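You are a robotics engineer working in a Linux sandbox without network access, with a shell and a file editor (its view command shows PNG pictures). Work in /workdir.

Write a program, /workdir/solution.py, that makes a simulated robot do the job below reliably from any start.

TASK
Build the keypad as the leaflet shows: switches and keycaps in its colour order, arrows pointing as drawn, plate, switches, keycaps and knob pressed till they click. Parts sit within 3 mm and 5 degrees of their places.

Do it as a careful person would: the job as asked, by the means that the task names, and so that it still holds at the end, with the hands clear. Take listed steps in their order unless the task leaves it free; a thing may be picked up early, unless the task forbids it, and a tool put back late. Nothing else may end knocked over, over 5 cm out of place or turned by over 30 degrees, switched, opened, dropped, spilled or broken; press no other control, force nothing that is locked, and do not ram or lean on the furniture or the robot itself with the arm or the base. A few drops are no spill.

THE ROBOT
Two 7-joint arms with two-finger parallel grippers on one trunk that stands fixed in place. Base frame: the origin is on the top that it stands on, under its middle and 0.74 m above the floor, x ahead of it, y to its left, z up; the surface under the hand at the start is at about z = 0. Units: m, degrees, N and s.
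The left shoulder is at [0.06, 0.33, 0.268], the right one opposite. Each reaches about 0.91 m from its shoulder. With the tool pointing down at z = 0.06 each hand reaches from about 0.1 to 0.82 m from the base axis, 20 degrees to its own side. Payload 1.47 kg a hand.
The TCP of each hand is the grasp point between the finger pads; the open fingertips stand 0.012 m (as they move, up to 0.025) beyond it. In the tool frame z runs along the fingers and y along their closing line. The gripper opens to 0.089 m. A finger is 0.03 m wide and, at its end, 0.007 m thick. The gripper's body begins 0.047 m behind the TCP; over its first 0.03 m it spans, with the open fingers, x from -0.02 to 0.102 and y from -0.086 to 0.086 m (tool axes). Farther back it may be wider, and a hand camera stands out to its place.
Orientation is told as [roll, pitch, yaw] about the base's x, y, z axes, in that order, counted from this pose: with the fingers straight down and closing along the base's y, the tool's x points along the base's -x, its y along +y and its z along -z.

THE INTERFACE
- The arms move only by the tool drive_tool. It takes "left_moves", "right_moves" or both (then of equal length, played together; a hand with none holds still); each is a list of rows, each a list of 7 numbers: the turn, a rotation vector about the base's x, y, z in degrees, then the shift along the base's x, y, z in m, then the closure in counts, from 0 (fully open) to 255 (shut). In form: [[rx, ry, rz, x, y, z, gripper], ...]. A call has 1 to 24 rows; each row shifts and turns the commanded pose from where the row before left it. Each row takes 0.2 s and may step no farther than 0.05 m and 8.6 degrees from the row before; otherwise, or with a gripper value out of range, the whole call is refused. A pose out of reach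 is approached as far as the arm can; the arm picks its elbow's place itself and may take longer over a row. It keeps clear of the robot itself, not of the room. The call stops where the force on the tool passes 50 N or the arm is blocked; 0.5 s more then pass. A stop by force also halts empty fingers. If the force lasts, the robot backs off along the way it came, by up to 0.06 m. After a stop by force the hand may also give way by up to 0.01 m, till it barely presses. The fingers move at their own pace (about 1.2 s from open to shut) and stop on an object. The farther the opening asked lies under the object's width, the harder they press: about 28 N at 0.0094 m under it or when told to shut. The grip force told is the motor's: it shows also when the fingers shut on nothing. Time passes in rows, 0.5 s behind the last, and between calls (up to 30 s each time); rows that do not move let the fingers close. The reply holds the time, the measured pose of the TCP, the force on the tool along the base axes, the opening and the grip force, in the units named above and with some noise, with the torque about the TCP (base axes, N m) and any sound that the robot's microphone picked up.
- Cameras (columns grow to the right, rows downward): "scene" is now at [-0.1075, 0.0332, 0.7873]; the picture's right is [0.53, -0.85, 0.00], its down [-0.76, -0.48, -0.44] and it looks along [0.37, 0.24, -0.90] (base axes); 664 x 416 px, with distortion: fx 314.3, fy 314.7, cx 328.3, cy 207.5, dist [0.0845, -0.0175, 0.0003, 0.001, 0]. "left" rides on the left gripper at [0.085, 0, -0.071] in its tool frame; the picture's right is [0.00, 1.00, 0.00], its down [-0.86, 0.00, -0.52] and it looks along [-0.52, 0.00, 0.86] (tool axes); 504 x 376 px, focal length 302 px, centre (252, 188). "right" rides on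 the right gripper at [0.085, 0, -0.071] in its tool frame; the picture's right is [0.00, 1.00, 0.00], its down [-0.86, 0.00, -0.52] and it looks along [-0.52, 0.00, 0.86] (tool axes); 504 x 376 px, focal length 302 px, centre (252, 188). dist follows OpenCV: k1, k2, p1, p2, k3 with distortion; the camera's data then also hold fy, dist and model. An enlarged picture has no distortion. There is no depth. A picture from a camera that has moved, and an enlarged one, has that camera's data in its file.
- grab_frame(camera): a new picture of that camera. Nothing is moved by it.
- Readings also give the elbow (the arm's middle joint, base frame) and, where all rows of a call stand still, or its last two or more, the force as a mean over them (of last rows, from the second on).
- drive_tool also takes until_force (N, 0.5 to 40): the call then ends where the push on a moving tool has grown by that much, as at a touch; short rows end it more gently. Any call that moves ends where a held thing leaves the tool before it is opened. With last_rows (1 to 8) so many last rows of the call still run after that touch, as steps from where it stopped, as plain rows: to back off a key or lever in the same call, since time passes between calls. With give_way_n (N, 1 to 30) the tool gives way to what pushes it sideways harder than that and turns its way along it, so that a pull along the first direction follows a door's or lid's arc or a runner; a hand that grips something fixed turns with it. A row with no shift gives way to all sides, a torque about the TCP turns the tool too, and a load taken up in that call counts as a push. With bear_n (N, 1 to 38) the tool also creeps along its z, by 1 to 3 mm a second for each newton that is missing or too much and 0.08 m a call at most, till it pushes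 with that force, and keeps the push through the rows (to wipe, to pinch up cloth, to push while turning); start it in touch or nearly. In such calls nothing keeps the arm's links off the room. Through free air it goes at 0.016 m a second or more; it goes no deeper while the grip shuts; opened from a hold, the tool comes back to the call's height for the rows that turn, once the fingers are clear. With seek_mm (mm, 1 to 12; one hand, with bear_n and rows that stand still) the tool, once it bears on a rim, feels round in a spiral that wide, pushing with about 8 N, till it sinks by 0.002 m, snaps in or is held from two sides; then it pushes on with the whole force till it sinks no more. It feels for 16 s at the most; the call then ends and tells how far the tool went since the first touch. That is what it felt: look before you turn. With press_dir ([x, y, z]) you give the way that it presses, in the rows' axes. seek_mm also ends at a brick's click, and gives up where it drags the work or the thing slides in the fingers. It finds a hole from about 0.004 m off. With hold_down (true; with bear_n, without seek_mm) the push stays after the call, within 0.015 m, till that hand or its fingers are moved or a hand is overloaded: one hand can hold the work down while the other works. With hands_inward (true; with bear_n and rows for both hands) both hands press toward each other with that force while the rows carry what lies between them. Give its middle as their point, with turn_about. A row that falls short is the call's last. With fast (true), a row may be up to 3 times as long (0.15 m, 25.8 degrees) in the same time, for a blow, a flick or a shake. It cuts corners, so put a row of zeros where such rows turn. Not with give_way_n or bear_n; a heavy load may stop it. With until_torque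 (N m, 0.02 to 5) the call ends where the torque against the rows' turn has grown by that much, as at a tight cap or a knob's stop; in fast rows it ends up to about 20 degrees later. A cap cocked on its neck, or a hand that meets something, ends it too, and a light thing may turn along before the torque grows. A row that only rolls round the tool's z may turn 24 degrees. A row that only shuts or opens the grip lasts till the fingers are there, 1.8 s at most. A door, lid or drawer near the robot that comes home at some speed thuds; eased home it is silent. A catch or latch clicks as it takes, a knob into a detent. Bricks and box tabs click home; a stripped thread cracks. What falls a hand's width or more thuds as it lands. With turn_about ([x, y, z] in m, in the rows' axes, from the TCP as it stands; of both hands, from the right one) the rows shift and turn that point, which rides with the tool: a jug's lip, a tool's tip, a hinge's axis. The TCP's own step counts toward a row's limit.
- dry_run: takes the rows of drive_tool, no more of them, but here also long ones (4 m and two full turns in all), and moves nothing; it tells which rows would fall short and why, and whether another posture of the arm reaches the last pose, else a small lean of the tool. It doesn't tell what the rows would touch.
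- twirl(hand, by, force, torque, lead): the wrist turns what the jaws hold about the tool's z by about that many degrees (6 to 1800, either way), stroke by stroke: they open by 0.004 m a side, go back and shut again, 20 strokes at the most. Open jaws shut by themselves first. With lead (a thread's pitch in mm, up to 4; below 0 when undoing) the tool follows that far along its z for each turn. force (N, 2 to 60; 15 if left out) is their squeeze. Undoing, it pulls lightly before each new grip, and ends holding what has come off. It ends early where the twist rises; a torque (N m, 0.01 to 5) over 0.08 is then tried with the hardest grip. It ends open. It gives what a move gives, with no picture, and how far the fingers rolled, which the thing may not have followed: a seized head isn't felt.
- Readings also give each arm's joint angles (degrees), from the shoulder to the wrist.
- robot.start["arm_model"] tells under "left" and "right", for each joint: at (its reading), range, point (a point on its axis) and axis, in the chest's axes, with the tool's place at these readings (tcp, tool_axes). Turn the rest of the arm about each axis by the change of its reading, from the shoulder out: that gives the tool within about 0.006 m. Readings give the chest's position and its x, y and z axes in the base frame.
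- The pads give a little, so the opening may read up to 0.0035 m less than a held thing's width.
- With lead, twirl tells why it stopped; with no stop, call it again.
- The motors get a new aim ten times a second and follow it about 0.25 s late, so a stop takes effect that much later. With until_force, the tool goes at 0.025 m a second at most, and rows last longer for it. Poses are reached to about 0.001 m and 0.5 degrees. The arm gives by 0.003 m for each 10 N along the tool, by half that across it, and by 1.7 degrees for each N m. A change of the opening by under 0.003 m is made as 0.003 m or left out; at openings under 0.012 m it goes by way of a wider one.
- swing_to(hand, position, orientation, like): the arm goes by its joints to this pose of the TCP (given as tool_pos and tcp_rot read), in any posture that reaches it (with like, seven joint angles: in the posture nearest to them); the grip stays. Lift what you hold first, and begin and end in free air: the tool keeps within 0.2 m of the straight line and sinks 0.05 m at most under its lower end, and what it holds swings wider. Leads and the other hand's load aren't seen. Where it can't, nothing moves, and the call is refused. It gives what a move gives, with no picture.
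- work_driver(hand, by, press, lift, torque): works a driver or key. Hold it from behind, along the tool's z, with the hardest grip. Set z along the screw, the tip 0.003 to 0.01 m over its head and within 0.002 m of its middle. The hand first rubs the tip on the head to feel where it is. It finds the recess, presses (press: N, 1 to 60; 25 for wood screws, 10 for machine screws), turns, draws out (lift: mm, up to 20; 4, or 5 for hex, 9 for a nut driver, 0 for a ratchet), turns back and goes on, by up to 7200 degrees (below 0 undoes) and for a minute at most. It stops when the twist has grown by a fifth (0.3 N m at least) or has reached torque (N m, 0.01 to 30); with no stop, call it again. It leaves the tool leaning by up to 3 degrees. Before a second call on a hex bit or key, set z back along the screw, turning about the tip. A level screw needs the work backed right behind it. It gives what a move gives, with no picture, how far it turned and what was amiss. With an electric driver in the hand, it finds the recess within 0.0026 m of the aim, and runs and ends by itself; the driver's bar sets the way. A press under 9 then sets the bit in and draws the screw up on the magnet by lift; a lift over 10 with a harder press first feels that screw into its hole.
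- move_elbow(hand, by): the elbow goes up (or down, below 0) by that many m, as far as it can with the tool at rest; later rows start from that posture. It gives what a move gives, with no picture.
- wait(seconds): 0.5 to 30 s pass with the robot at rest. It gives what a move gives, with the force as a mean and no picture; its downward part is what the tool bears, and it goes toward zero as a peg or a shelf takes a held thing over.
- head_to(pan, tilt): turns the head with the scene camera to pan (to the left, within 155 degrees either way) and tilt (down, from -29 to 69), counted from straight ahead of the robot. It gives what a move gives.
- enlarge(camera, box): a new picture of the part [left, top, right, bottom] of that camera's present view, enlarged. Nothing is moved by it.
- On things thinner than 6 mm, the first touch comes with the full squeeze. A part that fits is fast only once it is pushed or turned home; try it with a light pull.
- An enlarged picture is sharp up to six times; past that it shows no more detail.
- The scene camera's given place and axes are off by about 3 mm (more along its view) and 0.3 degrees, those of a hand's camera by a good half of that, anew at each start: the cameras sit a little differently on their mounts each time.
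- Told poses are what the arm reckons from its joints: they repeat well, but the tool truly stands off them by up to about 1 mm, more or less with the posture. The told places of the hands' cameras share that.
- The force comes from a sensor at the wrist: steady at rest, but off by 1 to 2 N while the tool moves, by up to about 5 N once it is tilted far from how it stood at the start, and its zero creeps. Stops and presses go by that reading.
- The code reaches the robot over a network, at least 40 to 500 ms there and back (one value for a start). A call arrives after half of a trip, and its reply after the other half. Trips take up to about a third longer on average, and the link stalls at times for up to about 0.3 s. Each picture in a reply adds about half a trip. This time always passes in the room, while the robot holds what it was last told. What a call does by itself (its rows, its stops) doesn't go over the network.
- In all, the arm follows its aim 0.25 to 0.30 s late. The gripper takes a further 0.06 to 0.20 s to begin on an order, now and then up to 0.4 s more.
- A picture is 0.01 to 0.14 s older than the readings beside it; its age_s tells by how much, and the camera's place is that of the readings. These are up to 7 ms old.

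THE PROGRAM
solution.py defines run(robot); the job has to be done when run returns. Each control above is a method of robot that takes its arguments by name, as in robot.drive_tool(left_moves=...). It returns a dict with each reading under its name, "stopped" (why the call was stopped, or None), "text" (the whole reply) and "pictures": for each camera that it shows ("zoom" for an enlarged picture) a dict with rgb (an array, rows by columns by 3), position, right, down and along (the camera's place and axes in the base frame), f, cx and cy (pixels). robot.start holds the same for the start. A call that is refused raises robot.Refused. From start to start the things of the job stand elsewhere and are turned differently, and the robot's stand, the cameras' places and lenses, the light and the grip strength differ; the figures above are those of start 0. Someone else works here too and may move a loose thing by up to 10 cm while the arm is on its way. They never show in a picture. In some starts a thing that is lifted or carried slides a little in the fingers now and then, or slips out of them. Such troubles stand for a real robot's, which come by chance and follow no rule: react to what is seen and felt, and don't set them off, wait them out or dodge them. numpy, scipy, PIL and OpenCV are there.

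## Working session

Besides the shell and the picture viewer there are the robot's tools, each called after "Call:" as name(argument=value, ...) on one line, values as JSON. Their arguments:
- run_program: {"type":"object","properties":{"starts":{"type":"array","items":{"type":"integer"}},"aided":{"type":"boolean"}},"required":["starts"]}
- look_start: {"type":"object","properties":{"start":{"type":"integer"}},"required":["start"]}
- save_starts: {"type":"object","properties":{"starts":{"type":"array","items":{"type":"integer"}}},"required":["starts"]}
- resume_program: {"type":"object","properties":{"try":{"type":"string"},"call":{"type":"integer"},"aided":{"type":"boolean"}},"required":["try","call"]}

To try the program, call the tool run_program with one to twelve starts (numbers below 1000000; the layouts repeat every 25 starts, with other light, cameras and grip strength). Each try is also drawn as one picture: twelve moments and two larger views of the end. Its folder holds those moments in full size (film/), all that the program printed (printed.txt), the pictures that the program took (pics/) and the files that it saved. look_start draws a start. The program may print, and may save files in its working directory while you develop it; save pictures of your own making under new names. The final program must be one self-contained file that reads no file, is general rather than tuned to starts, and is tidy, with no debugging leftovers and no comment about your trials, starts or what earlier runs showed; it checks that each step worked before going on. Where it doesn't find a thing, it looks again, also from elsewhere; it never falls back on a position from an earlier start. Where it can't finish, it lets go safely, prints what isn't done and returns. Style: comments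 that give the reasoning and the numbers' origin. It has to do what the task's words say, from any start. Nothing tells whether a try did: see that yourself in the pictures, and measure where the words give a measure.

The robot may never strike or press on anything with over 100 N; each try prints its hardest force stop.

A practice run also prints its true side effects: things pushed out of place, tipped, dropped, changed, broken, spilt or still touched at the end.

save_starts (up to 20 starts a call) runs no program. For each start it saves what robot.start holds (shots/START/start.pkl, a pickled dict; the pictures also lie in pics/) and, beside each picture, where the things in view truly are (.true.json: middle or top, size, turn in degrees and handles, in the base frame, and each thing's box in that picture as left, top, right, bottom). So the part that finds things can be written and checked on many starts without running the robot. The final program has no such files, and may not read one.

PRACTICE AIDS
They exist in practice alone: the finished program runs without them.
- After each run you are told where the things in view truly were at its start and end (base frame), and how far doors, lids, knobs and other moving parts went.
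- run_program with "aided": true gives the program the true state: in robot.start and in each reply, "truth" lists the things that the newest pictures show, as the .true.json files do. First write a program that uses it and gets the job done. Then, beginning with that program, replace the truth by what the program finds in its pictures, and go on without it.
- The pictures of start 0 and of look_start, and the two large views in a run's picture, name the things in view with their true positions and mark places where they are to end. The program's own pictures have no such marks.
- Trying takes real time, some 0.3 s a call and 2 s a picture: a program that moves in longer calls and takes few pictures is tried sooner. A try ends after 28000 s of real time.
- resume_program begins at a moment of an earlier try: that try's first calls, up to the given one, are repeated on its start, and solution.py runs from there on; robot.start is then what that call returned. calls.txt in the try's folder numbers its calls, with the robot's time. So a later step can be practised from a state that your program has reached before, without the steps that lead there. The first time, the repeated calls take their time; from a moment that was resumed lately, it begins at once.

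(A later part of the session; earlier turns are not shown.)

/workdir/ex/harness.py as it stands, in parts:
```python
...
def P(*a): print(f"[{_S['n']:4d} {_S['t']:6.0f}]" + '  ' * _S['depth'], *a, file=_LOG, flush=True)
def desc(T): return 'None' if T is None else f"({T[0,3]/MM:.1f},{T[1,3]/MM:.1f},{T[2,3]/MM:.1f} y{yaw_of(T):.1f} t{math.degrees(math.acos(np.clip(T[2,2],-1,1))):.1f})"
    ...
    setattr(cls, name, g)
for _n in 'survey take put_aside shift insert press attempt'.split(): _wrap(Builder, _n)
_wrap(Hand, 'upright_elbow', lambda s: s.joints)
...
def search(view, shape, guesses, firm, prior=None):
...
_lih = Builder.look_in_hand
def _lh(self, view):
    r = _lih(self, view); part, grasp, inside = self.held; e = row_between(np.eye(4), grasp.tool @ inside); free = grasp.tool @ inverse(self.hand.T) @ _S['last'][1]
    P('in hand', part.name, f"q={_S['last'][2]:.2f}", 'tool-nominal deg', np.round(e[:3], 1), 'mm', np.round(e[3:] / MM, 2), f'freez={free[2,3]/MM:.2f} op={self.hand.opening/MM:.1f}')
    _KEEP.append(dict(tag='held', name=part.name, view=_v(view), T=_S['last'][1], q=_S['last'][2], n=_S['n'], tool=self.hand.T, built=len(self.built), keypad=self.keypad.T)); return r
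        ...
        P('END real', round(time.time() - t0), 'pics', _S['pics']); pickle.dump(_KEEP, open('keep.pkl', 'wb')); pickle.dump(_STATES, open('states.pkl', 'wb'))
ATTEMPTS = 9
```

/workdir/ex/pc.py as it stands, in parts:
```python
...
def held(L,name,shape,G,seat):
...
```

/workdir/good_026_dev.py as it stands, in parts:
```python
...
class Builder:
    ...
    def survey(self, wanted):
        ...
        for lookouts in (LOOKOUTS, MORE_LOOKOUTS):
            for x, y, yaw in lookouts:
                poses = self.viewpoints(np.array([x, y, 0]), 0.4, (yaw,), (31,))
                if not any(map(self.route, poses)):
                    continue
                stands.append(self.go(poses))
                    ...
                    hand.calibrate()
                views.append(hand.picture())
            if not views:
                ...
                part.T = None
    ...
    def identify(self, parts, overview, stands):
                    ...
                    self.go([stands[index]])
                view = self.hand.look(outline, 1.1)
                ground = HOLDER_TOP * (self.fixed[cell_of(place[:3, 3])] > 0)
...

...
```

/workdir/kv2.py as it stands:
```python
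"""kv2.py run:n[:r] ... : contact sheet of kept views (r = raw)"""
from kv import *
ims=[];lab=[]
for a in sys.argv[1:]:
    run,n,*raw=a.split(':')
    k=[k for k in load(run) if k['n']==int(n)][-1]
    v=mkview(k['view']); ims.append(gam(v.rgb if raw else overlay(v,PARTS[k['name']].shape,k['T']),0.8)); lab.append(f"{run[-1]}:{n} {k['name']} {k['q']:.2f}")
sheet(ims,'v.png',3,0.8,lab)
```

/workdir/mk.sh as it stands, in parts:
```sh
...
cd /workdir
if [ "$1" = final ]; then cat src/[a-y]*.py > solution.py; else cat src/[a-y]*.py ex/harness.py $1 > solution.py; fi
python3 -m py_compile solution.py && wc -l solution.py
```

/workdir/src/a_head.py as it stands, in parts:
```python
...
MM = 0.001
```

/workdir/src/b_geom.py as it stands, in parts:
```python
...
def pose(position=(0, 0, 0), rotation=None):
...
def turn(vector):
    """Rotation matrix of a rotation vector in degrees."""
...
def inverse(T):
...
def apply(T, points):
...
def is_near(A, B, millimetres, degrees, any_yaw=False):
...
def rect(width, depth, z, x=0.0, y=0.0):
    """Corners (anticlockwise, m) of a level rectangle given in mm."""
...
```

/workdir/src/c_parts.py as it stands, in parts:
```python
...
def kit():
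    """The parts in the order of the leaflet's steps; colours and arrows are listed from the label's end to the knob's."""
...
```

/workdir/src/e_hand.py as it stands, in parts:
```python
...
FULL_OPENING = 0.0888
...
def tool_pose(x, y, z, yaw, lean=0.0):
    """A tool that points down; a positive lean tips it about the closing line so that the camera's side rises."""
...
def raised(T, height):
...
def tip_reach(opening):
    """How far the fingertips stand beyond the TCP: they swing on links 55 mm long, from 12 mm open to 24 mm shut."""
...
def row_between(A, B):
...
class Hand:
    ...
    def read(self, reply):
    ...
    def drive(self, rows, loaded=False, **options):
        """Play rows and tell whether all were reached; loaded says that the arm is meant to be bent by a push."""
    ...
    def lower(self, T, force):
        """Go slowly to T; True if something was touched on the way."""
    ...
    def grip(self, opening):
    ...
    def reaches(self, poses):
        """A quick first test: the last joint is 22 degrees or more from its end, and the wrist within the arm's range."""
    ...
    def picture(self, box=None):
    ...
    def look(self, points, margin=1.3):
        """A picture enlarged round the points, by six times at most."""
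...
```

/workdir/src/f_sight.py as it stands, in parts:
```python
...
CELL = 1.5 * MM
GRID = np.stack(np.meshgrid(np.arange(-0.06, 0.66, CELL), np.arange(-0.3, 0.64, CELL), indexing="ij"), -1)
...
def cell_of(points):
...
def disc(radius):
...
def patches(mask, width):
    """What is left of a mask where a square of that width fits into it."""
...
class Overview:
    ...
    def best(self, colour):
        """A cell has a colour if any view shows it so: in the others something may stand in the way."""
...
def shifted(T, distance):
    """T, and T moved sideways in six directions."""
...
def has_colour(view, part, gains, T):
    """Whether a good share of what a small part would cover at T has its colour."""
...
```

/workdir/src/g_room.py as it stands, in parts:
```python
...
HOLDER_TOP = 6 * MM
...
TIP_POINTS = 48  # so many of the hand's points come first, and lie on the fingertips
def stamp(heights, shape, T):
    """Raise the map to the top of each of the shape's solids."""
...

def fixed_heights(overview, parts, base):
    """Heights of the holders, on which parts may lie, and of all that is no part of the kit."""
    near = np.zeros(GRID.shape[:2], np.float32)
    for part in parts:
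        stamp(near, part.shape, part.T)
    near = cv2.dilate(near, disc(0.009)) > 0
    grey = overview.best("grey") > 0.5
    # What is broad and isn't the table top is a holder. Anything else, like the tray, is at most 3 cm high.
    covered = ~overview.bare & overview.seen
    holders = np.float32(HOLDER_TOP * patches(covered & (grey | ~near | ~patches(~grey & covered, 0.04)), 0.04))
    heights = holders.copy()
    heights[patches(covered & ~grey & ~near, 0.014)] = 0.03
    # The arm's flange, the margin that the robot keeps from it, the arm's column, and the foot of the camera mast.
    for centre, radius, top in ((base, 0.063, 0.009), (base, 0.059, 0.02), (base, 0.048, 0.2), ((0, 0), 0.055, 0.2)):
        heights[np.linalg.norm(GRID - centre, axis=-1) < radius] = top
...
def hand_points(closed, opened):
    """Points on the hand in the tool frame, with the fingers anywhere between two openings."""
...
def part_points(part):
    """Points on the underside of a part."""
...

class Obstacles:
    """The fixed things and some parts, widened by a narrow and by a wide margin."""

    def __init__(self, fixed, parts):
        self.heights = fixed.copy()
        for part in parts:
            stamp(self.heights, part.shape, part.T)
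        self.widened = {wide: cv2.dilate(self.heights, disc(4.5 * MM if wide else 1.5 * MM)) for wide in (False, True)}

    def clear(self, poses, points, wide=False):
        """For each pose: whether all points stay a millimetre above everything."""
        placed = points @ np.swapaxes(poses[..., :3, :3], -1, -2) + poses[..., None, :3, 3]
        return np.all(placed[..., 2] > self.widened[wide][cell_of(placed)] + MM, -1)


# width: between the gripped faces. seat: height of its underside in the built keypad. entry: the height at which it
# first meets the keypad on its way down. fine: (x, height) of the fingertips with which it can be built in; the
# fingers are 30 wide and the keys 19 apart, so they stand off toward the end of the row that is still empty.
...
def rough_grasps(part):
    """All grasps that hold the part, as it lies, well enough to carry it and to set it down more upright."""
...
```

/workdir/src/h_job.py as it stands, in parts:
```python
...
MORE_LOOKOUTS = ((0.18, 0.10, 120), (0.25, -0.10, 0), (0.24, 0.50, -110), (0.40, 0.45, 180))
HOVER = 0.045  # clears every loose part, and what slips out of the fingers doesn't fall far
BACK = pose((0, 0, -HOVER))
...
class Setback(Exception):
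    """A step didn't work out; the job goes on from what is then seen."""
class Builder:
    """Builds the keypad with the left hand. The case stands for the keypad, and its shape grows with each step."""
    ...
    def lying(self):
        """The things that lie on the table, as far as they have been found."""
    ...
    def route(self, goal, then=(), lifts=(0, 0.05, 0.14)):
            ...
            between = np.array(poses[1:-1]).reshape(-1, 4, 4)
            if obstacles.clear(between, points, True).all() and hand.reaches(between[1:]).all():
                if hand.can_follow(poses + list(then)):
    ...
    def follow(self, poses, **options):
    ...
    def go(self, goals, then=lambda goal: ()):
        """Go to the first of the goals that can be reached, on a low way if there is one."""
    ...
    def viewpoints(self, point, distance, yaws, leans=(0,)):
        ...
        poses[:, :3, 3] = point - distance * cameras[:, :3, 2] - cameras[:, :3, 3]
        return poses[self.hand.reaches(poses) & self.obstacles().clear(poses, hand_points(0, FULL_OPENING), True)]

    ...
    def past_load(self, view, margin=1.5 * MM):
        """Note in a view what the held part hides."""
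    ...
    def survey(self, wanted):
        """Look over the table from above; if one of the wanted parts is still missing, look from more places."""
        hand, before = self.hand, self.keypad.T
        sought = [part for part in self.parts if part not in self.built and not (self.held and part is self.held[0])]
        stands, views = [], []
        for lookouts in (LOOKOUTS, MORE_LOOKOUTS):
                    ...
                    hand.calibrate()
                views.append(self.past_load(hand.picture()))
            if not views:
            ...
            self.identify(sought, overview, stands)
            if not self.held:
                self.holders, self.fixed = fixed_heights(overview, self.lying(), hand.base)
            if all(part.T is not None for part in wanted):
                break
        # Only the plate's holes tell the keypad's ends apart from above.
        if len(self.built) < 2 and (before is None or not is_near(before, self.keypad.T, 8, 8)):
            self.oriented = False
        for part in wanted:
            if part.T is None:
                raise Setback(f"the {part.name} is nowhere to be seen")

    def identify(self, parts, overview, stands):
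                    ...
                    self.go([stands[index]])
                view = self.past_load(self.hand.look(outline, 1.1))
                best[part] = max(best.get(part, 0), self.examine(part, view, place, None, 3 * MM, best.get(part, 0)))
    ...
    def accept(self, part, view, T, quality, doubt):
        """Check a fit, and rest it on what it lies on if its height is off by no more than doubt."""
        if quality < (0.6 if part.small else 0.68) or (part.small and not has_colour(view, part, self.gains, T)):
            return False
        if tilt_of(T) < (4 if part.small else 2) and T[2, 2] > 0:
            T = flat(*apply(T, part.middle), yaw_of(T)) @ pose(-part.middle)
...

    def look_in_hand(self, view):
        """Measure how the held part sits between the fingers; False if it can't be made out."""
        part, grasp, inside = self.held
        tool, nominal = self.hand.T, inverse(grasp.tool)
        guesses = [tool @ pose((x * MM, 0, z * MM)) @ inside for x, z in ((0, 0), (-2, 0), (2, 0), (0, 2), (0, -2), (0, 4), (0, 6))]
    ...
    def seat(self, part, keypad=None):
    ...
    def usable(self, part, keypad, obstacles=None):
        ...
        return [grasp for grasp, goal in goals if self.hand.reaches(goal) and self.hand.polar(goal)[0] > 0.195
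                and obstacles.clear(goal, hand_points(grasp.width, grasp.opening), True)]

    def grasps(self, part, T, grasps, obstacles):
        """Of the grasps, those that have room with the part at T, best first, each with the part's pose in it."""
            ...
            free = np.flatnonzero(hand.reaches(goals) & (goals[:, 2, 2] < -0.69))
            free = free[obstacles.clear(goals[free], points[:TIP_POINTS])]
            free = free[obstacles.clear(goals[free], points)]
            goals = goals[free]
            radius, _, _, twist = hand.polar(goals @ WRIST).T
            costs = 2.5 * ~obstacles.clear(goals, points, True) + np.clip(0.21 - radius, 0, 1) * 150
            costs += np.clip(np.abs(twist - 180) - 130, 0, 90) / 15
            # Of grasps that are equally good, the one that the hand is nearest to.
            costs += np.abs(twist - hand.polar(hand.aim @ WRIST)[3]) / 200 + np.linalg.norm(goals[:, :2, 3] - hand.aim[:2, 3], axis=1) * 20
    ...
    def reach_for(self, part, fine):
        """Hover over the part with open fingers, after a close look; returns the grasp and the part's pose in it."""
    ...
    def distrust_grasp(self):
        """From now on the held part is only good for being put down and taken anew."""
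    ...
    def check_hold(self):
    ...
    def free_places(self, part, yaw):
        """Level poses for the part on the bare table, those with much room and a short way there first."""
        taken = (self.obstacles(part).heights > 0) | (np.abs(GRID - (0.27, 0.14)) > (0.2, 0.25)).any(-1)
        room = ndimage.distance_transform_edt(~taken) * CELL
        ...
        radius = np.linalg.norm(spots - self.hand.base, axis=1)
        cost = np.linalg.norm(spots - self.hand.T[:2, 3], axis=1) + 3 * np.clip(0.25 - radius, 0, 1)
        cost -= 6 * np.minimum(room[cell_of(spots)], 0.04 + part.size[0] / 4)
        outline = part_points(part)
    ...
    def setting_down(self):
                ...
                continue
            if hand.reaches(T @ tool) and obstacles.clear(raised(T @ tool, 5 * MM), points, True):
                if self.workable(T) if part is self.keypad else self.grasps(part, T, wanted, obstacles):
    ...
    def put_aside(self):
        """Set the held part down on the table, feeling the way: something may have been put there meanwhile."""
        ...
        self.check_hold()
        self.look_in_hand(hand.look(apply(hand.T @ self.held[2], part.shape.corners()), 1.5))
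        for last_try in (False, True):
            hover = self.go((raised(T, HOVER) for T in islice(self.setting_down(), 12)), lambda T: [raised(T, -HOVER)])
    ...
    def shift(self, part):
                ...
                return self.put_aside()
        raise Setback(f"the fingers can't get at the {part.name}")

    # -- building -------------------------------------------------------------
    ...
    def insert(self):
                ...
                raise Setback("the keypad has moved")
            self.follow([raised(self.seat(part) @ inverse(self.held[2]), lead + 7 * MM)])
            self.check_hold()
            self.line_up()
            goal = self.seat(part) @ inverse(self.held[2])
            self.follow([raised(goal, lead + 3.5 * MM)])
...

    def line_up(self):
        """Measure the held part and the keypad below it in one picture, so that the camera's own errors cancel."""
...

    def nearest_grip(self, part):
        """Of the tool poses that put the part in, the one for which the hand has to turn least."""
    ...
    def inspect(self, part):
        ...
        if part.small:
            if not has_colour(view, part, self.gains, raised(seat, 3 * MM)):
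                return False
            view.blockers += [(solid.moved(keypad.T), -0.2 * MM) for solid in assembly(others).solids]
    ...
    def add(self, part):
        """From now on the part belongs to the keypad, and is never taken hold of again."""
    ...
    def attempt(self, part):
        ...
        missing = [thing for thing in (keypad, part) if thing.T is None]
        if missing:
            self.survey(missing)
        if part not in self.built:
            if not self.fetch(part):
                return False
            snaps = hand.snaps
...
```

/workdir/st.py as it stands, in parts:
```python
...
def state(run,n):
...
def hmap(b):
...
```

View /workdir/v.png

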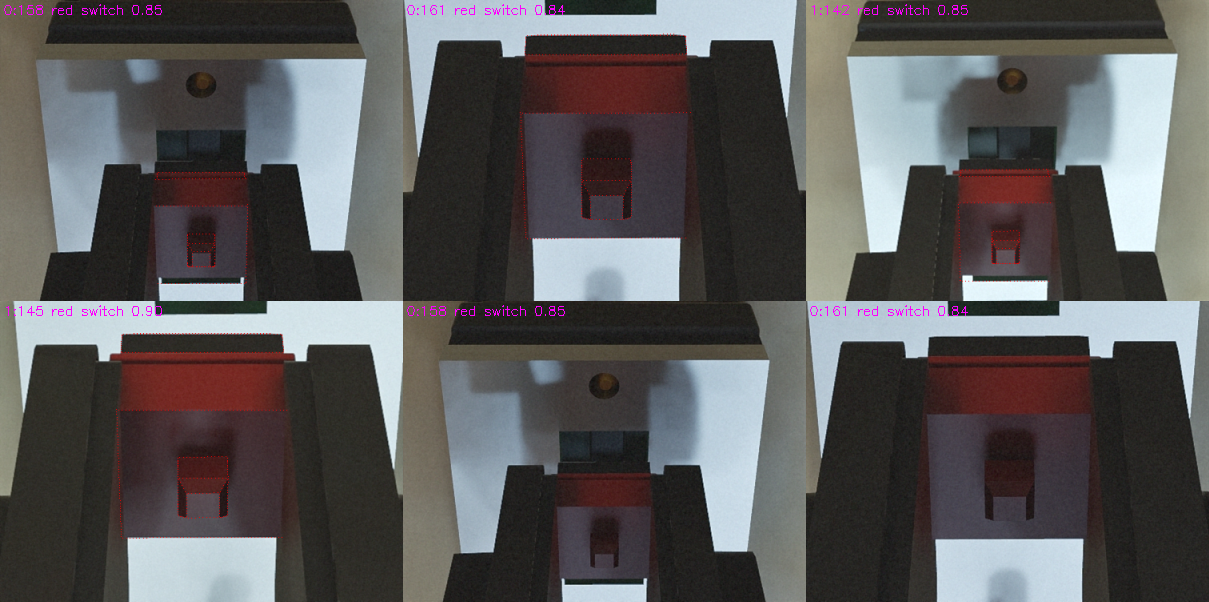

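```bash
cd /workdir && cp -r src src_037 && python3 - <<'EOF'
import re
p='src/g_room.py'; s=open(p).read()
old=s[s.index('class Obstacles:'):s.index('# width: between')]
new='''class Obstacles:
    """The fixed things and some parts, with three margins: wide, narrow, and one at which the fingers may graze them."""

    def __init__(self, fixed, parts):
        self.heights = fixed.copy()
        for part in parts:
            stamp(self.heights, part.shape, part.T)
        self.limits = dict(wide=cv2.dilate(self.heights, disc(4.5 * MM)) + MM,
                           narrow=cv2.dilate(self.heights, disc(1.5 * MM)) + MM, grazing=self.heights - MM)

    def clear(self, poses, points, margin="wide"):
        """For each pose: whether all points stay above everything."""
        placed = points @ np.swapaxes(poses[..., :3, :3], -1, -2) + poses[..., None, :3, 3]
        return np.all(placed[..., 2] > self.limits[margin][cell_of(placed)], -1)


'''
s=s.replace(old,new); open(p,'w').write(s)

p='src/h_job.py'; s=open(p).read()
def rep(a,b,n=1):
    global s
    assert s.count(a)==n,(a,s.count(a))
    s=s.replace(a,b)
rep('obstacles.clear(between, points, True)','obstacles.clear(between, points)')
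rep('hand_points(0, FULL_OPENING), True)','hand_points(0, FULL_OPENING))')
rep('hand_points(grasp.width, grasp.opening), True)','hand_points(grasp.width, grasp.opening))')
rep('obstacles.clear(raised(T @ tool, 5 * MM), points, True)','obstacles.clear(raised(T @ tool, 5 * MM), points)')
rep('''            free = free[obstacles.clear(goals[free], points[:TIP_POINTS])]
            free = free[obstacles.clear(goals[free], points)]
''','''            for some in (points[:TIP_POINTS], points):
                free = free[obstacles.clear(goals[free], some, "narrow" if group[0].fine else "grazing")]
''')
rep('''            costs = 2.5 * ~obstacles.clear(goals, points, True) + np.clip(0.21 - radius, 0, 1) * 150
            costs += np.clip(np.abs(twist - 180) - 130, 0, 90) / 15
''','''            costs = 2.5 * ~obstacles.clear(goals, points) + 12 * ~obstacles.clear(goals, points, "narrow")
            costs += np.clip(0.21 - radius, 0, 1) * 150 + np.clip(np.abs(twist - 180) - 130, 0, 90) / 15
''')
# survey with an empty hand
rep('''        sought = [part for part in self.parts if part not in self.built and not (self.held and part is self.held[0])]
''','''        sought = [part for part in self.parts if part not in self.built]
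''')
rep('views.append(self.past_load(hand.picture()))','views.append(hand.picture())')
rep('''            if not self.held:
                self.holders, self.fixed = fixed_heights(overview, self.lying(), hand.base)
''','''            self.holders, self.fixed = fixed_heights(overview, self.lying(), hand.base)
''')
rep('view = self.past_load(self.hand.look(outline, 1.1))','view = self.hand.look(outline, 1.1)')
rep('''        if len(self.built) < 2 and (before is None or not is_near(before, self.keypad.T, 8, 8)):
            self.oriented = False
        for part in wanted:
            if part.T is None:
                raise Setback(f"the {part.name} is nowhere to be seen")
''','''        if len(self.built) < 2 and (before is None or not is_near(before, self.keypad.T, 8, 8)):
            self.oriented = False
        for part in wanted:
            if part.T is None:
                raise Setback(f"the {part.name} is nowhere to be seen")
''')
rep('''        if quality < (0.6 if part.small else 0.68) or (part.small and not has_colour(view, part, self.gains, T)):
            return False
''','''        # It takes less to believe that a thing is still where it was.
        least = 0.52 if part.T is not None and is_near(T, part.T, 3, 3) else 0.6 if part.small else 0.68
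        if quality < least or (part.small and not has_colour(view, part, self.gains, T)):
            return False
''')
rep('''    def look_in_hand(self, view):
        """Measure how the held part sits between the fingers; False if it can't be made out."""
        part, grasp, inside = self.held
''','''    def look_in_hand(self):
        """Measure how the held part sits between the fingers; False if it can't be made out."""
        part, grasp, inside = self.held
        view = self.hand.look(apply(self.hand.T @ inside, part.shape.corners()), 1.5 if part.small else 1.1)
''')
rep('''        self.look_in_hand(hand.look(apply(hand.T @ self.held[2], part.shape.corners()), 1.5))
''','''        self.look_in_hand()
''')
rep('''        cost = np.linalg.norm(spots - self.hand.T[:2, 3], axis=1) + 3 * np.clip(0.25 - radius, 0, 1)
''','''        # While the keypad's place isn't known, the part goes back to where it came from.
        start = part.T if self.keypad.T is None else self.hand.T
        cost = np.linalg.norm(spots - start[:2, 3], axis=1) + 3 * np.clip(0.25 - radius, 0, 1)
''')
rep('''        raise Setback(f"the fingers can't get at the {part.name}")
''','''        self.drag(part)

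    def drag(self, part):
        """Bear on a part that the fingers can't get round, and draw it 3 cm toward the open table."""
        hand, obstacles = self.hand, self.obstacles(part)
        corners = apply(part.T, part.shape.corners())
        top = np.r_[apply(part.T, part.middle)[:2], corners[:, 2].max() if part.small else apply(part.T, 2 * part.middle)[2]]
        room = np.sqrt(CELL * ndimage.distance_transform_edt(obstacles.heights < corners[:, 2].min() + 2 * MM))
        pull = max((0.03 * turn((0, 0, angle))[0] for angle in range(0, 360, 20)), key=lambda pull:
                   room[cell_of(np.vstack([corners + pull / 2, corners + pull]))].mean() - np.linalg.norm(WORK_PLACE - (top + pull)[:2]))
        # The middle or a corner of the shut fingertips comes down on it; a leaning hand touches with the lower corner.
        goals = np.array([tool_pose(*top, yaw, lean) @ pose((-x * MM, 0, -tip_reach(0)))
                          for lean, x in ((0, 0), (0, -11), (0, 11), (20, -14), (-20, 14), (40, -14)) for yaw in range(0, 360, 30)])
        for ends in (np.eye(4), pose(pull)):
            goals = goals[hand.reaches(ends @ goals) & obstacles.clear(ends @ goals, hand_points(0, 0), "narrow")]
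        if not len(goals):
            raise Setback(f"the fingers can't get at the {part.name}")
        hand.grip(0)
        hover = self.go(goals[:12] @ BACK, lambda T: [T @ inverse(BACK), pose(pull) @ T @ inverse(BACK)])
        if hand.lower(hover @ pose((0, 0, HOVER + 4 * MM)), 3):
            hand.drive([np.r_[0, 0, 0, pull / 8]] * 8, bear_n=4)
            part.T = pose(pull) @ part.T
        self.follow([hand.T @ BACK])
''')
rep('(np.abs(GRID - (0.27, 0.14)) > (0.2, 0.25))','(np.abs(GRID - WORK_PLACE) > (0.2, 0.25))')
rep('HOVER = 0.045','WORK_PLACE = np.array([0.27, 0.14])  # the middle of the stretch of table that the left hand reaches well\nHOVER = 0.045')
rep('''            self.follow([raised(self.seat(part) @ inverse(self.held[2]), lead + 7 * MM)])
            self.check_hold()
            self.line_up()
''','''            sits_well = self.sits_well()
            self.follow([raised(self.seat(part) @ inverse(self.held[2]), lead + 7 * MM)])
            self.check_hold()
            # A dark part can be misjudged against the dark holes, so it gets a second look against another background.
            if not sits_well and not self.sits_well():
                self.distrust_grasp()
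                raise Setback(f"the {part.name} has slid in the fingers")
            self.line_up()
''')
old=s[s.index('    def line_up(self):'):s.index('    def nearest_grip')]
rep(old,'''    def sits_well(self):
        """Whether the held part is seen near enough to its proper place in the fingers; if so, that measure is kept."""
        part, grasp, _ = held = self.held
        limits = (3, 5) if part.small else (7, 8)
        if self.look_in_hand() and is_near(grasp.tool @ self.held[2], np.eye(4), *limits, part.kind == "knob"):
            return True
        self.held = held
        return False

    def line_up(self):
        """Measure the keypad right below the held part. Both are seen by the same camera, whose own errors then cancel."""
        keypad, part = self.keypad, self.held[0]
        view = self.hand.look(apply(self.seat(part), rect(56, 56, 5) if part.small else rect(135, 55, 0)), 1.1)
        firm = (1.5, 1.5, 0.02, 0.02, 0.02, 0.5)
        T, quality = search(self.past_load(view, 0.7 * MM), keypad.shape, shifted(keypad.T, 2 * MM), firm)
        if quality > 0.6:
            keypad.T = T

''')
rep('''            if not has_colour(view, part, self.gains, raised(seat, 3 * MM)):
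''','''            # An empty hole has much the same outline as a switch.
            if part not in self.built and not has_colour(view, part, self.gains, raised(seat, 3 * MM)):
''')
rep('''        if missing:
            self.survey(missing)
''','''        if missing:
            if self.held:
                self.put_aside()
            self.survey(missing)
''')
open(p,'w').write(s)

p='ex/harness.py'; s=open(p).read()
rep('''def _lh(self, view):
    r = _lih(self, view); part,''','''def _lh(self):
    r = _lih(self); view = _S['last'][0]; part,''')
rep("'survey take put_aside shift insert press attempt'","'survey take put_aside shift drag insert press attempt'")
open(p,'w').write(s)
EOF
cat mk.sh sb.sh rs.py; cat > t21.py <<'EOF'
from st import *
b=state('037_start25',374); p=b.P['plate']
print(desc(p.T)); import time; t=time.time()
gs=b.grasps(p,p.T,rough_grasps(p),b.obstacles(p)); print(len(gs),time.time()-t)
for g,U in gs[:4]: print(g.cost,desc(g.tool))
cv2.imwrite('v.png',hmap(b))
EOF
python3 t21.py
```

```text
#!/bin/bash
cd /workdir
if [ "$1" = final ]; then cat src/[a-y]*.py > solution.py; else cat src/[a-y]*.py ex/harness.py $1 > solution.py; fi
python3 -m py_compile solution.py && wc -l solution.py
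#!/bin/bash
# setbacks and oddities of all starts of a run
for d in runs/$1_start*; do echo "== $d $(tail -1 $d/log.txt | sed 's/  */ /g')"; grep -e SETBACK -e "wiggle" -e "seek$" -e "seek " -e put_aside -e "shift " -e Traceback -e Error -e "HEARD [^s]" -e "stopped:" -e REFUSED $d/log.txt | grep -v -e "push on" -e "it sank" -e "changed by as" | sed -e 's/  */ /g' -e 's/^\[ *\([0-9]*\) *[0-9]*\]/\1/' -e 's/stopped: stopped in row [0-9]* (left hand)://' -e 's/SETBACK the/!/' | cut -c1-70 | tr '\n' ';'; echo; done
"""rs.py RUN CALL [nparts] [extra.py]: solution.py that resumes from the attempt that began after that call"""
import sys,pickle,glob,base64,os
d=glob.glob(f'runs/{sys.argv[1]}*')[0]; S=pickle.load(open(d+'/states.pkl','rb'))
if len(sys.argv)<3: print(sorted(S)); sys.exit()
n=int(sys.argv[2]); k=int(sys.argv[3]) if len(sys.argv)>3 else 99
open('ex/resume.py','w').write(f'''
def _run(robot):
    _S['n'] = {n}
    b = _restore(robot, base64.b64decode({base64.b64encode(S[n])!r}))
    todo = b.remaining()[:{k}]; rem = b.remaining; first = [1]
    b.remaining = lambda: (todo if first and first.pop() else rem())
    print(b.build()); b.empty_hand(); b.hand.move(b.hand.aim @ pose((0, 0, -0.08)))
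''' + (open(sys.argv[4]).read() if len(sys.argv)>4 else ''))
os.system('./mk.sh ex/resume.py'); print(os.path.basename(d), n)
p=[345.35 333.14   4.37] yaw=-10.18 tilt=5.47
0 0.13819670677185059
```

```bash
cd /workdir && python3 kv2.py 037_start25:376 037_start25:376:r && cp v.png v2.png && python3 t21.py && python3 -c "
import cv2,numpy as np
a=cv2.imread('v.png');b=cv2.imread('v2.png');h=max(a.shape[0],b.shape[0])
f=lambda x:np.pad(x,((0,h-x.shape[0]),(0,0),(0,0)))
cv2.imwrite('v.png',np.hstack([f(a),f(b[:,:810])]))"
```

```text
p=[345.35 333.14   4.37] yaw=-10.18 tilt=5.47
0 0.13895320892333984
```

View /workdir/v.png

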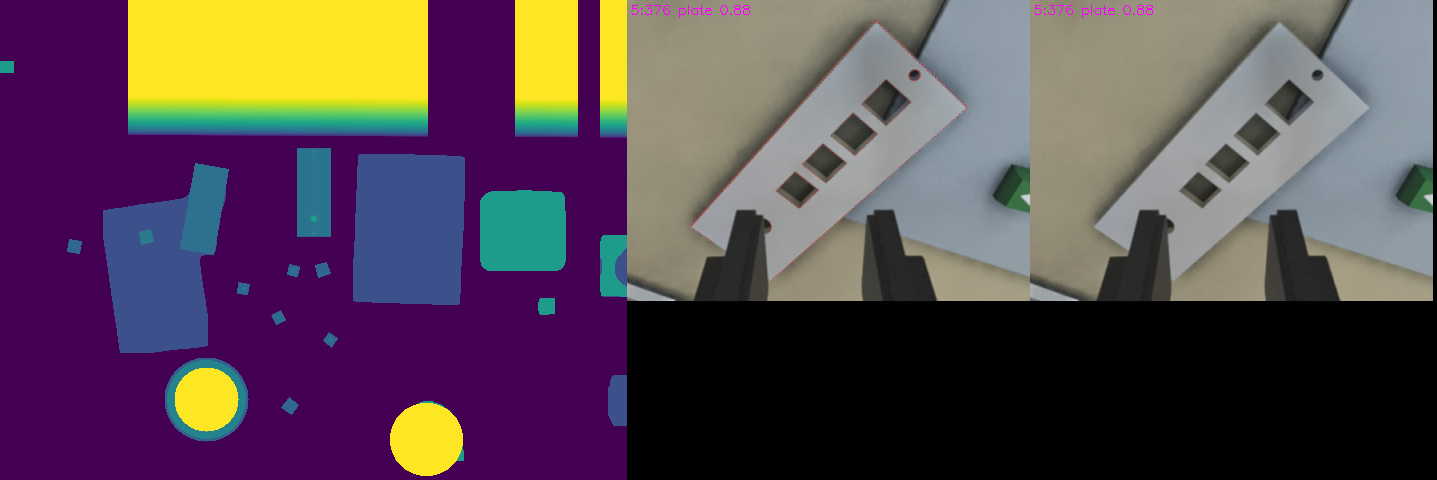

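```bash
cd /workdir && python3 - <<'EOF'
p='src/g_room.py'; s=open(p).read()
old=s[s.index('def fixed_heights'):s.index('    heights = holders.copy()')]
new='''def fixed_heights(overview, parts, base):
    """Heights of the holders, on which parts may lie, and of all that is no part of the kit."""
    near, on_table = np.zeros((2, *GRID.shape[:2]), np.float32)
    for part in parts:
        stamp(near, part.shape, part.T)
        if not part.small:
            underside = apply(part.T, part_points(part))
            on_table[cell_of(underside[underside[:, 2] < 4 * MM])] = 1
    near, on_table = (cv2.dilate(mask, disc(0.009)) > 0 for mask in (near, on_table))
    grey = overview.best("grey") > 0.5
    # What is broad and isn't the table top or a part on it is a holder. Anything else, like the tray, is at most 3 cm high.
    covered = ~overview.bare & overview.seen
    holders = np.float32(HOLDER_TOP * patches(covered & ~on_table, 0.04))
'''
s=s.replace(old,new); open(p,'w').write(s)
EOF
cat t6.py | head -40; cat t12.py
```

```text
from dev import *
import time,sys
NAMES={'case':'keypad case','board':'keypad board','plate':'switch plate','knob':'volume knob'}
def tname(p): return NAMES.get(p.name,p.name.replace('switch','key switch'))
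def load(s):
    d=pickle.load(open(f'runs/021_start{s}/survey.pkl','rb')); V=[];tr={}
    for v in d['views']:
        w=View(v['pic'],v['T']@v['mount']); w.blockers=Hand.fingers(None,v['T'],.0888); V.append(w)
        tr.update({t['name']:t for t in v['truth']})
    return d,V,tr
if __name__=='__main__':
  ims=[]
  for s in range(12):
    d,V,tr=load(s); t0=time.time(); O=Overview(V); out=[]
    for p in kit():
        c=O.candidates(p,4); t=tr[tname(p)]
        e=[np.linalg.norm(T[:2,3]-t['centre'][:2])/MM for T,_ in c]; k=int(np.argmin(e)) if e else -1
        o=max([x[1] for i,x in enumerate(c) if i!=k],default=0)
        out.append(f"{p.name[:4]}:{k},{e[k]:.0f},{c[k][1]:.2f}/{o:.2f}" if e else p.name+':NONE')
    print(s,' '.join(out),f'{time.time()-t0:.1f}s')
    lf=[t for t in d['views'][1]['truth'] if t['name']=='leaflet']
    r,c=np.nonzero(O.leaflets>0); print('   leaflet',GRID[r.min(),0,0]+.01,GRID[0,c.min(),1],GRID[0,c.max(),1],[(round(t['centre'][0]-.0965,3),round(t['centre'][1]+.21,3)) for t in lf])
    im=np.zeros(GRID.shape[:2]+(3,),np.uint8); im[O.seen]=60; im[O.bare]=(170,150,110)
    hold=patches(~O.bare,.042); im[hold&O.seen]=(120,120,160)
    im[O.leaflets>0]//=2; im[O.leaflets>0,1]+=80
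    ims.append(im[::-1,::-1])
  sheet(ims,'v/a.png',4,.6)
from dev import *
import types,time
class H(Hand):
    def __init__(s): s.base=np.array([0.06,0.33]); s.aim=tool_pose(0.26,0.24,0.1,90); s.opening=0.06
b=Builder.__new__(Builder); b.hand=H(); b.parts=kit(); b.keypad=b.parts[0]; b.built=[]; b.held=None
P={p.name:p for p in b.parts}
b.fixed=np.zeros(GRID.shape[:2],np.float32)
for centre, radius, top in ((b.hand.base, 0.063, 0.009), (b.hand.base, 0.059, 0.02), (b.hand.base, 0.048, 0.2), ((0, 0), 0.055, 0.2)):
    b.fixed[np.linalg.norm(GRID - centre, axis=-1) < radius] = top
ob=Obstacles(b.fixed,[])
for name in ('brown switch','green keycap','knob'):
  p=P[name]
  for r in (0.076,0.08,0.083,0.09,0.1):
    out=[]
    for yaw in range(0,90,9):
        p.T=flat(.06,.33,0,-81)@flat(r,0,0,yaw); t=time.time()
        gs=b.grasps(p,p.T,rough_grasps(p),ob)
        out.append(f"{len(gs)}:{gs[0][0].askew:+d}/{tilt_of(gs[0][0].tool):.0f}" if gs else '-')
    print(name,r,out,round(time.time()-t,2))
```

```bash
cd /workdir && sed -i 's/^ATTEMPTS = 9$//' ex/harness.py && cat > ex/chaos.py <<'EOF'

# ===== practice only: drops of my own, to exercise the recovery =====
import random
_C = dict(rng=None, done=set(), dragged=0)
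_P_DROP = 0.75
_follow = Builder.follow
def _cf(self, poses, **o):
    hand = self.hand
    if _C['rng'] is None: _C['rng'] = random.Random(int(hand.robot.start['left_tool_pos'][0] * 1e5) + 1)
    rng = _C['rng']
    if self.held and self.held[1].fine and self.held[0].name not in _C['done'] and len(poses) > 2:
        _C['done'].add(self.held[0].name)
        if rng.random() < _P_DROP:
            rows = []
            for A, B in zip((hand.aim, *poses), poses):
                row = row_between(A, B); c = max(1, math.ceil(np.linalg.norm(row[:3]) / 8), math.ceil(np.linalg.norm(row[3:]) / o.get('step', .012)))
                rows += [row / c] * c
            k = min(len(rows) - 1, rng.randint(len(rows) // 4, len(rows) + 2))
            if k > 18: hand.drive(rows[:k - 18]); rows = rows[k - 18:]; k = 18
            opened = max(0, round(255 * (1 - (hand.opening + 0.008) / FULL_OPENING)))
            moves = [[*map(float, r), 255 if i < k - 1 else opened] for i, r in enumerate(rows[:k + 3])]
            hand.read(hand.robot.drive_tool(left_moves=moves)); hand.aim = hand.T
            P('CHAOS dropped', self.held[0].name, desc(hand.T))
            raise Setback('the chaos')
    _follow(self, poses, **o)
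Builder.follow = _cf
_fetch = Builder.fetch
def _cfe(self, part):
    if not self.held and part.kind in ('switch', 'cap', 'knob') and (part.kind, 'drag') not in _C['done']:
        _C['done'].add((part.kind, 'drag')); self.take_look = self.reach_for(part, ()); P('CHAOS drag', desc(part.T)); self.drag(part); P('CHAOS expected', desc(part.T))
    return _fetch(self, part)
Builder.fetch = _cfe
EOF
sed -i 's/-e "shift " /-e "shift " -e "drag " -e CHAOS /' sb.sh; ./mk.sh ex/chaos.py
```

```text
1827 solution.py
```

Call:
run_program(starts=[26,27,30,33])

```text
start 26: the program ran to its end; ended at 1066 s after 739 calls; force stops 0; side effects: none; picture: runs/038_start26/film.png
truly, at the start (base frame, m): keypad case middle [0.269, 0.158, 0.01], turned 30.0 degrees; keypad board middle [0.174, -0.058, 0.015], turned -38.0 degrees; switch plate middle [0.3, 0.001, 0.017], turned -86.0 degrees; red key switch middle [0.294, 0.48, 0.008], turned -170.0 degrees; blue key switch middle [0.369, 0.322, 0.014], turned 151.0 degrees; yellow key switch middle [0.366, 0.147, 0.008], turned 79.0 degrees; green keycap middle [0.274, 0.427, 0.006], turned 119.0 degrees; orange keycap middle [0.443, 0.032, 0.006], turned -84.0 degrees; purple keycap middle [0.374, 0.415, 0.006], turned 151.0 degrees; teal keycap middle [0.417, 0.152, 0.006], turned -161.0 degrees; volume knob middle [0.157, 0.169, 0.008], turned 171.0 degrees; leaflet middle [0.599, 0.17, 0.133], turned -90.0 degrees; phone case pack middle [0.798, -0.034, 0.248], turned -90.0 degrees; plate holder middle [0.3, 0.001, 0.007], turned -86.0 degrees; earphone pack middle [0.787, -0.187, 0.248], turned -90.0 degrees; scrap tray middle [0.36, -0.19, 0.013], turned -90.0 degrees
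truly, at the end (base frame, m): keypad case middle [0.269, 0.158, 0.01], turned 31.0 degrees; keypad board middle [0.269, 0.157, 0.022], turned 31.0 degrees; switch plate middle [0.269, 0.158, 0.019], turned 31.0 degrees; red key switch middle [0.23, 0.135, 0.024], turned -59.0 degrees; blue key switch middle [0.246, 0.145, 0.024], turned -59.0 degrees; brown key switch middle [0.372, 0.195, 0.008], turned -105.0 degrees; yellow key switch middle [0.366, 0.147, 0.008], turned 79.0 degrees; green keycap middle [0.274, 0.427, 0.006], turned 119.0 degrees; orange keycap middle [0.443, 0.032, 0.006], turned -84.0 degrees; purple keycap middle [0.374, 0.415, 0.006], turned 151.0 degrees; teal keycap middle [0.417, 0.152, 0.006], turned -161.0 degrees; volume knob middle [0.157, 0.169, 0.008], turned 171.0 degrees; switch holder middle [0.327, 0.301, 0.003], turned -93.0 degrees; leaflet middle [0.599, 0.17, 0.133], turned -90.0 degrees; plate holder middle [0.3, 0.001, 0.007], turned -86.0 degrees; clear dome middle [0.395, -0.503, 0.026], turned -90.0 degrees
Stopped because the fingers missed the brown switch. Not built in: brown switch, yellow switch, green keycap, orange keycap, purple keycap, teal keycap, knob

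start 27: the program ran to its end; ended at 1226 s after 845 calls; force stops 1, the hardest at 50 N; side effects: none; picture: runs/038_start27/film.png
truly, at the start (base frame, m): keypad case middle [0.203, 0.164, 0.01], turned 5.0 degrees; keypad board middle [0.112, -0.052, 0.017], turned -121.0 degrees; switch plate middle [0.217, 0.027, 0.017], turned -96.0 degrees; red key switch middle [0.372, 0.223, 0.008], turned 153.0 degrees; blue key switch middle [0.325, 0.253, 0.008], turned -65.0 degrees; brown key switch middle [0.345, 0.421, 0.014], turned 9.0 degrees; green keycap middle [0.332, 0.33, 0.012], turned 116.0 degrees; orange keycap middle [0.058, 0.13, 0.006], turned 57.0 degrees; purple keycap middle [0.306, 0.149, 0.006], turned 79.0 degrees; volume knob middle [0.106, 0.203, 0.008], turned -78.0 degrees; phone case pack middle [0.698, -0.033, 0.248], turned -90.0 degrees; leaflet middle [0.499, 0.189, 0.133], turned -90.0 degrees; earphone pack middle [0.688, -0.187, 0.248], turned -90.0 degrees; switch holder middle [0.248, 0.359, 0.003], turned -88.0 degrees; plate holder middle [0.217, 0.027, 0.007], turned -96.0 degrees; scrap tray middle [0.26, -0.19, 0.013], turned -90.0 degrees
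truly, at the end (base frame, m): keypad case middle [0.204, 0.165, 0.01], turned 6.0 degrees; keypad board middle [0.204, 0.165, 0.022], turned 6.0 degrees; switch plate middle [0.204, 0.165, 0.019], turned 6.0 degrees; blue key switch middle [0.178, 0.163, 0.024], turned 96.0 degrees; brown key switch middle [0.197, 0.165, 0.024], turned 96.0 degrees; yellow key switch middle [0.216, 0.167, 0.024], turned -84.0 degrees; green keycap middle [0.159, 0.16, 0.033], turned 6.0 degrees; orange keycap middle [0.128, 0.143, 0.008], turned -73.0 degrees; purple keycap middle [0.306, 0.149, 0.006], turned 79.0 degrees; teal keycap middle [0.277, 0.472, 0.006], turned 95.0 degrees; volume knob middle [0.106, 0.203, 0.008], turned -78.0 degrees; plate holder middle [0.217, 0.027, 0.007], turned -96.0 degrees; clear dome middle [0.295, -0.503, 0.026], turned -90.0 degrees; leaflet middle [0.499, 0.188, 0.133], turned -90.0 degrees; switch holder middle [0.248, 0.359, 0.003], turned -88.0 degrees; leaflet middle [0.502, -0.412, 0.133], turned -91.0 degrees
Stopped because the arm finds no way. Not built in: orange keycap, purple keycap, teal keycap, knob

start 30: the program ran to its end; ended at 1427 s after 890 calls; force stops 0; side effects: none; picture: runs/038_start30/film.png
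truly, at the start (base frame, m): keypad case middle [0.298, 0.159, 0.01], turned 1.0 degrees; keypad board middle [0.15, -0.001, 0.019], turned -64.0 degrees; switch plate middle [0.261, -0.026, 0.017], turned -83.0 degrees; red key switch middle [0.325, 0.224, 0.014], turned 170.0 degrees; blue key switch middle [0.419, 0.21, 0.008], turned 121.0 degrees; brown key switch middle [0.284, 0.278, 0.014], turned -179.0 degrees; yellow key switch middle [0.204, 0.101, 0.008], turned -56.0 degrees; green keycap middle [0.058, 0.243, 0.006], turned 120.0 degrees; orange keycap middle [0.197, 0.17, 0.006], turned 134.0 degrees; purple keycap middle [0.387, 0.102, 0.006], turned 172.0 degrees; volume knob middle [0.442, -0.125, 0.008], turned -58.0 degrees; leaflet middle [0.55, 0.125, 0.133], turned -90.0 degrees; phone case pack middle [0.748, -0.083, 0.248], turned -90.0 degrees; plate holder middle [0.261, -0.026, 0.007], turned -83.0 degrees; switch holder middle [0.27, 0.287, 0.003], turned -90.0 degrees; earphone pack middle [0.738, -0.237, 0.248], turned -90.0 degrees
truly, at the end (base frame, m): keypad case middle [0.298, 0.159, 0.01], turned 1.0 degrees; keypad board middle [0.298, 0.159, 0.022], turned 1.0 degrees; switch plate middle [0.298, 0.159, 0.019], turned 1.0 degrees; red key switch middle [0.438, 0.199, 0.007], turned 112.0 degrees; blue key switch middle [0.418, 0.211, 0.008], turned 121.0 degrees; brown key switch middle [0.284, 0.278, 0.014], turned -179.0 degrees; yellow key switch middle [0.204, 0.101, 0.008], turned -56.0 degrees; green keycap middle [0.058, 0.243, 0.006], turned 120.0 degrees; orange keycap middle [0.197, 0.17, 0.006], turned 134.0 degrees; purple keycap middle [0.387, 0.102, 0.006], turned 172.0 degrees; volume knob middle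 [0.442, -0.125, 0.008], turned -58.0 degrees; clear dome middle [0.345, -0.553, 0.026], turned -90.0 degrees; camera parts holder middle [0.28, -0.595, 0.003], turned -90.0 degrees; leaflet middle [0.549, -0.45, 0.133], turned -90.0 degrees; plate holder middle [0.261, -0.026, 0.007], turned -83.0 degrees; scrap tray middle [0.31, -0.24, 0.013], turned -90.0 degrees
Stopped because the red switch is nowhere to be seen. Not built in: red switch, blue switch, brown switch, yellow switch, green keycap, orange keycap, purple keycap, teal keycap, knob

start 33: the program ran to its end; ended at 1498 s after 739 calls; force stops 0; side effects: none; picture: runs/038_start33/film.png
truly, at the start (base frame, m): keypad case middle [0.359, 0.181, 0.01], turned -159.0 degrees; keypad board middle [0.238, 0.153, 0.01], turned -67.0 degrees; switch plate middle [0.328, 0.018, 0.017], turned -87.0 degrees; red key switch middle [0.185, -0.02, 0.008], turned 98.0 degrees; blue key switch middle [0.337, 0.437, 0.014], turned -159.0 degrees; green keycap middle [0.122, 0.256, 0.006], turned -96.0 degrees; orange keycap middle [0.412, 0.304, 0.01], turned 21.0 degrees; purple keycap middle [0.2, 0.241, 0.006], turned -95.0 degrees; teal keycap middle [0.404, 0.375, 0.012], turned -106.0 degrees; volume knob middle [0.172, 0.06, 0.008], turned -92.0 degrees; switch holder middle [0.301, 0.375, 0.003], turned -93.0 degrees; leaflet middle [0.567, 0.134, 0.133], turned -90.0 degrees; plate holder middle [0.328, 0.018, 0.007], turned -87.0 degrees; scrap tray middle [0.36, -0.19, 0.013], turned -90.0 degrees; phone case pack middle [0.798, -0.034, 0.248], turned -90.0 degrees
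truly, at the end (base frame, m): keypad case middle [0.359, 0.181, 0.01], turned -159.0 degrees; keypad board middle [0.359, 0.181, 0.022], turned -159.0 degrees; switch plate middle [0.36, 0.128, 0.015], turned -137.0 degrees; red key switch middle [0.185, -0.02, 0.008], turned 98.0 degrees; blue key switch middle [0.337, 0.437, 0.014], turned -159.0 degrees; brown key switch middle [0.28, 0.385, 0.014], turned 89.0 degrees; green keycap middle [0.122, 0.256, 0.006], turned -96.0 degrees; orange keycap middle [0.412, 0.304, 0.01], turned 21.0 degrees; purple keycap middle [0.2, 0.241, 0.006], turned -95.0 degrees; teal keycap middle [0.404, 0.375, 0.012], turned -106.0 degrees; volume knob middle [0.172, 0.06, 0.008], turned -92.0 degrees; clear dome middle [0.395, -0.503, 0.026], turned -90.0 degrees; camera parts holder middle [0.33, -0.545, 0.003], turned -90.0 degrees; switch holder middle [0.301, 0.375, 0.003], turned -93.0 degrees; leaflet middle [0.599, -0.4, 0.133], turned -90.0 degrees; new lens middle [0.25, -0.23, 0.012], turned -90.0 degrees
Stopped because the plate is nowhere to be seen. Not built in: plate, red switch, blue switch, brown switch, yellow switch, green keycap, orange keycap, purple keycap, teal keycap, knob
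```

```bash
cd /workdir && ./sb.sh 038
```

```text
== runs/038_start26 [ 739 1066] END real 1019 pics 216
62 CHAOS dropped board (272.0,35.3,83.3 y-115.0 t177.8);62 ! chaos;142 CHAOS drag (293.3,480.6,0.0 y10.2 t0.0);142 drag red switch;148 CHAOS expected (321.5,490.8,0.0 y10.2 t0.0);152 ! red switch has moved;187 wiggle 1.500;218 CHAOS dropped blue switch (322.7,217.4,86.1 y-80.4 t179.7);218 ! chaos;278 put_aside;299 CHAOS dropped brown switch (267.0,157.3,91.8 y-59.4 t179.9);299 ! chaos;343 ! brown switch has moved;388 ! brown switch has moved;427 ! brown switch is nowhere to be seen;461 ! brown switch is nowhere to be seen;495 ! brown switch is nowhere to be seen;528 ! brown switch is nowhere to be seen;562 ! brown switch is nowhere to be seen;596 ! brown switch is nowhere to be seen;640 ! brown switch has moved;675 ! brown switch is nowhere to be seen;719 put_aside;737 ! fingers missed the brown switch;
== runs/038_start27 [ 845 1226] END real 1127 pics 180
87 CHAOS dropped plate (190.2,146.9,82.2 y-62.4 t179.8);87 ! chaos;146 CHAOS drag (371.3,222.6,0.0 y62.6 t0.0);146 drag red switch;153 CHAOS expected (348.3,203.3,0.0 y62.6 t0.0);164 CHAOS dropped red switch (163.0,161.7,92.1 y5.4 t179.7);164 ! chaos;224 CHAOS dropped blue switch (182.2,163.1,92.1 y95.0 t179.9);224 ! chaos;258 put_aside;284 wiggle 1.500;313 CHAOS dropped brown switch (200.4,165.6,92.8 y6.5 t179.8);313 ! chaos;334 ! brown switch has moved;357 shift brown switch;361 drag brown switch;372 ! brown switch has moved;393 shift brown switch;396 drag brown switch;401  the force on the tool passed its limit a [0.2156, 0.1645, 0.0606];405 ! brown switch has moved;431 shift brown switch;435 drag brown switch;446 ! brown switch has moved;467 shift brown switch;471 drag brown switch;485 ! brown switch has moved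;553 CHAOS dropped yellow switch (266.6,256.5,87.5 y66.4 t179.9);553 ! chaos;640 CHAOS drag (331.6,329.5,6.0 y115.7 t0.0);640 drag green keycap;646 CHAOS expected (308.6,310.2,6.0 y115.7 t0.0);650 ! green keycap has moved;679 CHAOS dropped green keycap (281.2,238.1,85.6 y108.5 t179.7);679 ! chaos;709 put_aside;727 put_aside;783 CHAOS dropped orange keycap (183.3,163.9,99.6 y-61.0 t179.6);783 ! chaos;808 ! orange keycap has moved;841 ! arm finds no way;844 ! arm finds no way;844 ! arm finds no way;844 ! arm finds no way;844 ! arm finds no way;844 ! arm finds no way;844 ! arm finds no way;844 ! arm finds no way;844 ! arm finds no way;844 ! arm finds no way;844 ! arm finds no way;844 ! arm finds no way;
== runs/038_start30 [ 890 1427] END real 1405 pics 270
87 ! board has moved;144 ! board has moved;191 ! board has moved;217 CHAOS dropped board (277.2,68.1,85.0 y-48.9 t171.8);217 ! chaos;246 put_aside;286  the held thing left the tool; the comman [0.2946, 0.0735, 0.0807];286 CHAOS dropped plate (294.6,73.5,80.7 y73.5 t179.6);286 ! chaos;314 SETBACK a finger met something beside the plate;322 SETBACK a finger met something beside the plate;336 put_aside;382 CHAOS drag (324.9,223.8,6.0 y79.5 t0.0);382 drag red switch;388 CHAOS expected (294.9,223.8,6.0 y79.5 t0.0);401 put_aside;418 CHAOS dropped red switch (342.1,151.4,83.5 y-58.3 t179.8);418 ! chaos;457 ! red switch is nowhere to be seen;495 ! red switch is nowhere to be seen;537 ! red switch is nowhere to be seen;579 ! red switch is nowhere to be seen;623 ! red switch is nowhere to be seen;661 ! red switch is nowhere to be seen;699 ! red switch is nowhere to be seen;737 ! red switch is nowhere to be seen;775 ! red switch is nowhere to be seen;813 ! red switch is nowhere to be seen;851 ! red switch is nowhere to be seen;889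 ! red switch is nowhere to be seen;
== runs/038_start33 [ 739 1498] END real 1248 pics 198
61 CHAOS dropped board (330.6,169.3,85.7 y110.7 t179.9);61 ! chaos;114 CHAOS dropped plate (360.2,181.5,81.5 y74.1 t179.8);114 ! chaos;175 ! plate is nowhere to be seen;224 ! plate is nowhere to be seen;271 ! plate is nowhere to be seen;318 ! plate is nowhere to be seen;363 ! plate is nowhere to be seen;410 ! plate is nowhere to be seen;457 ! plate is nowhere to be seen;504 ! plate is nowhere to be seen;550 ! plate is nowhere to be seen;597 ! plate is nowhere to be seen;644 ! plate is nowhere to be seen;691 ! plate is nowhere to be seen;738 ! plate is nowhere to be seen;
```

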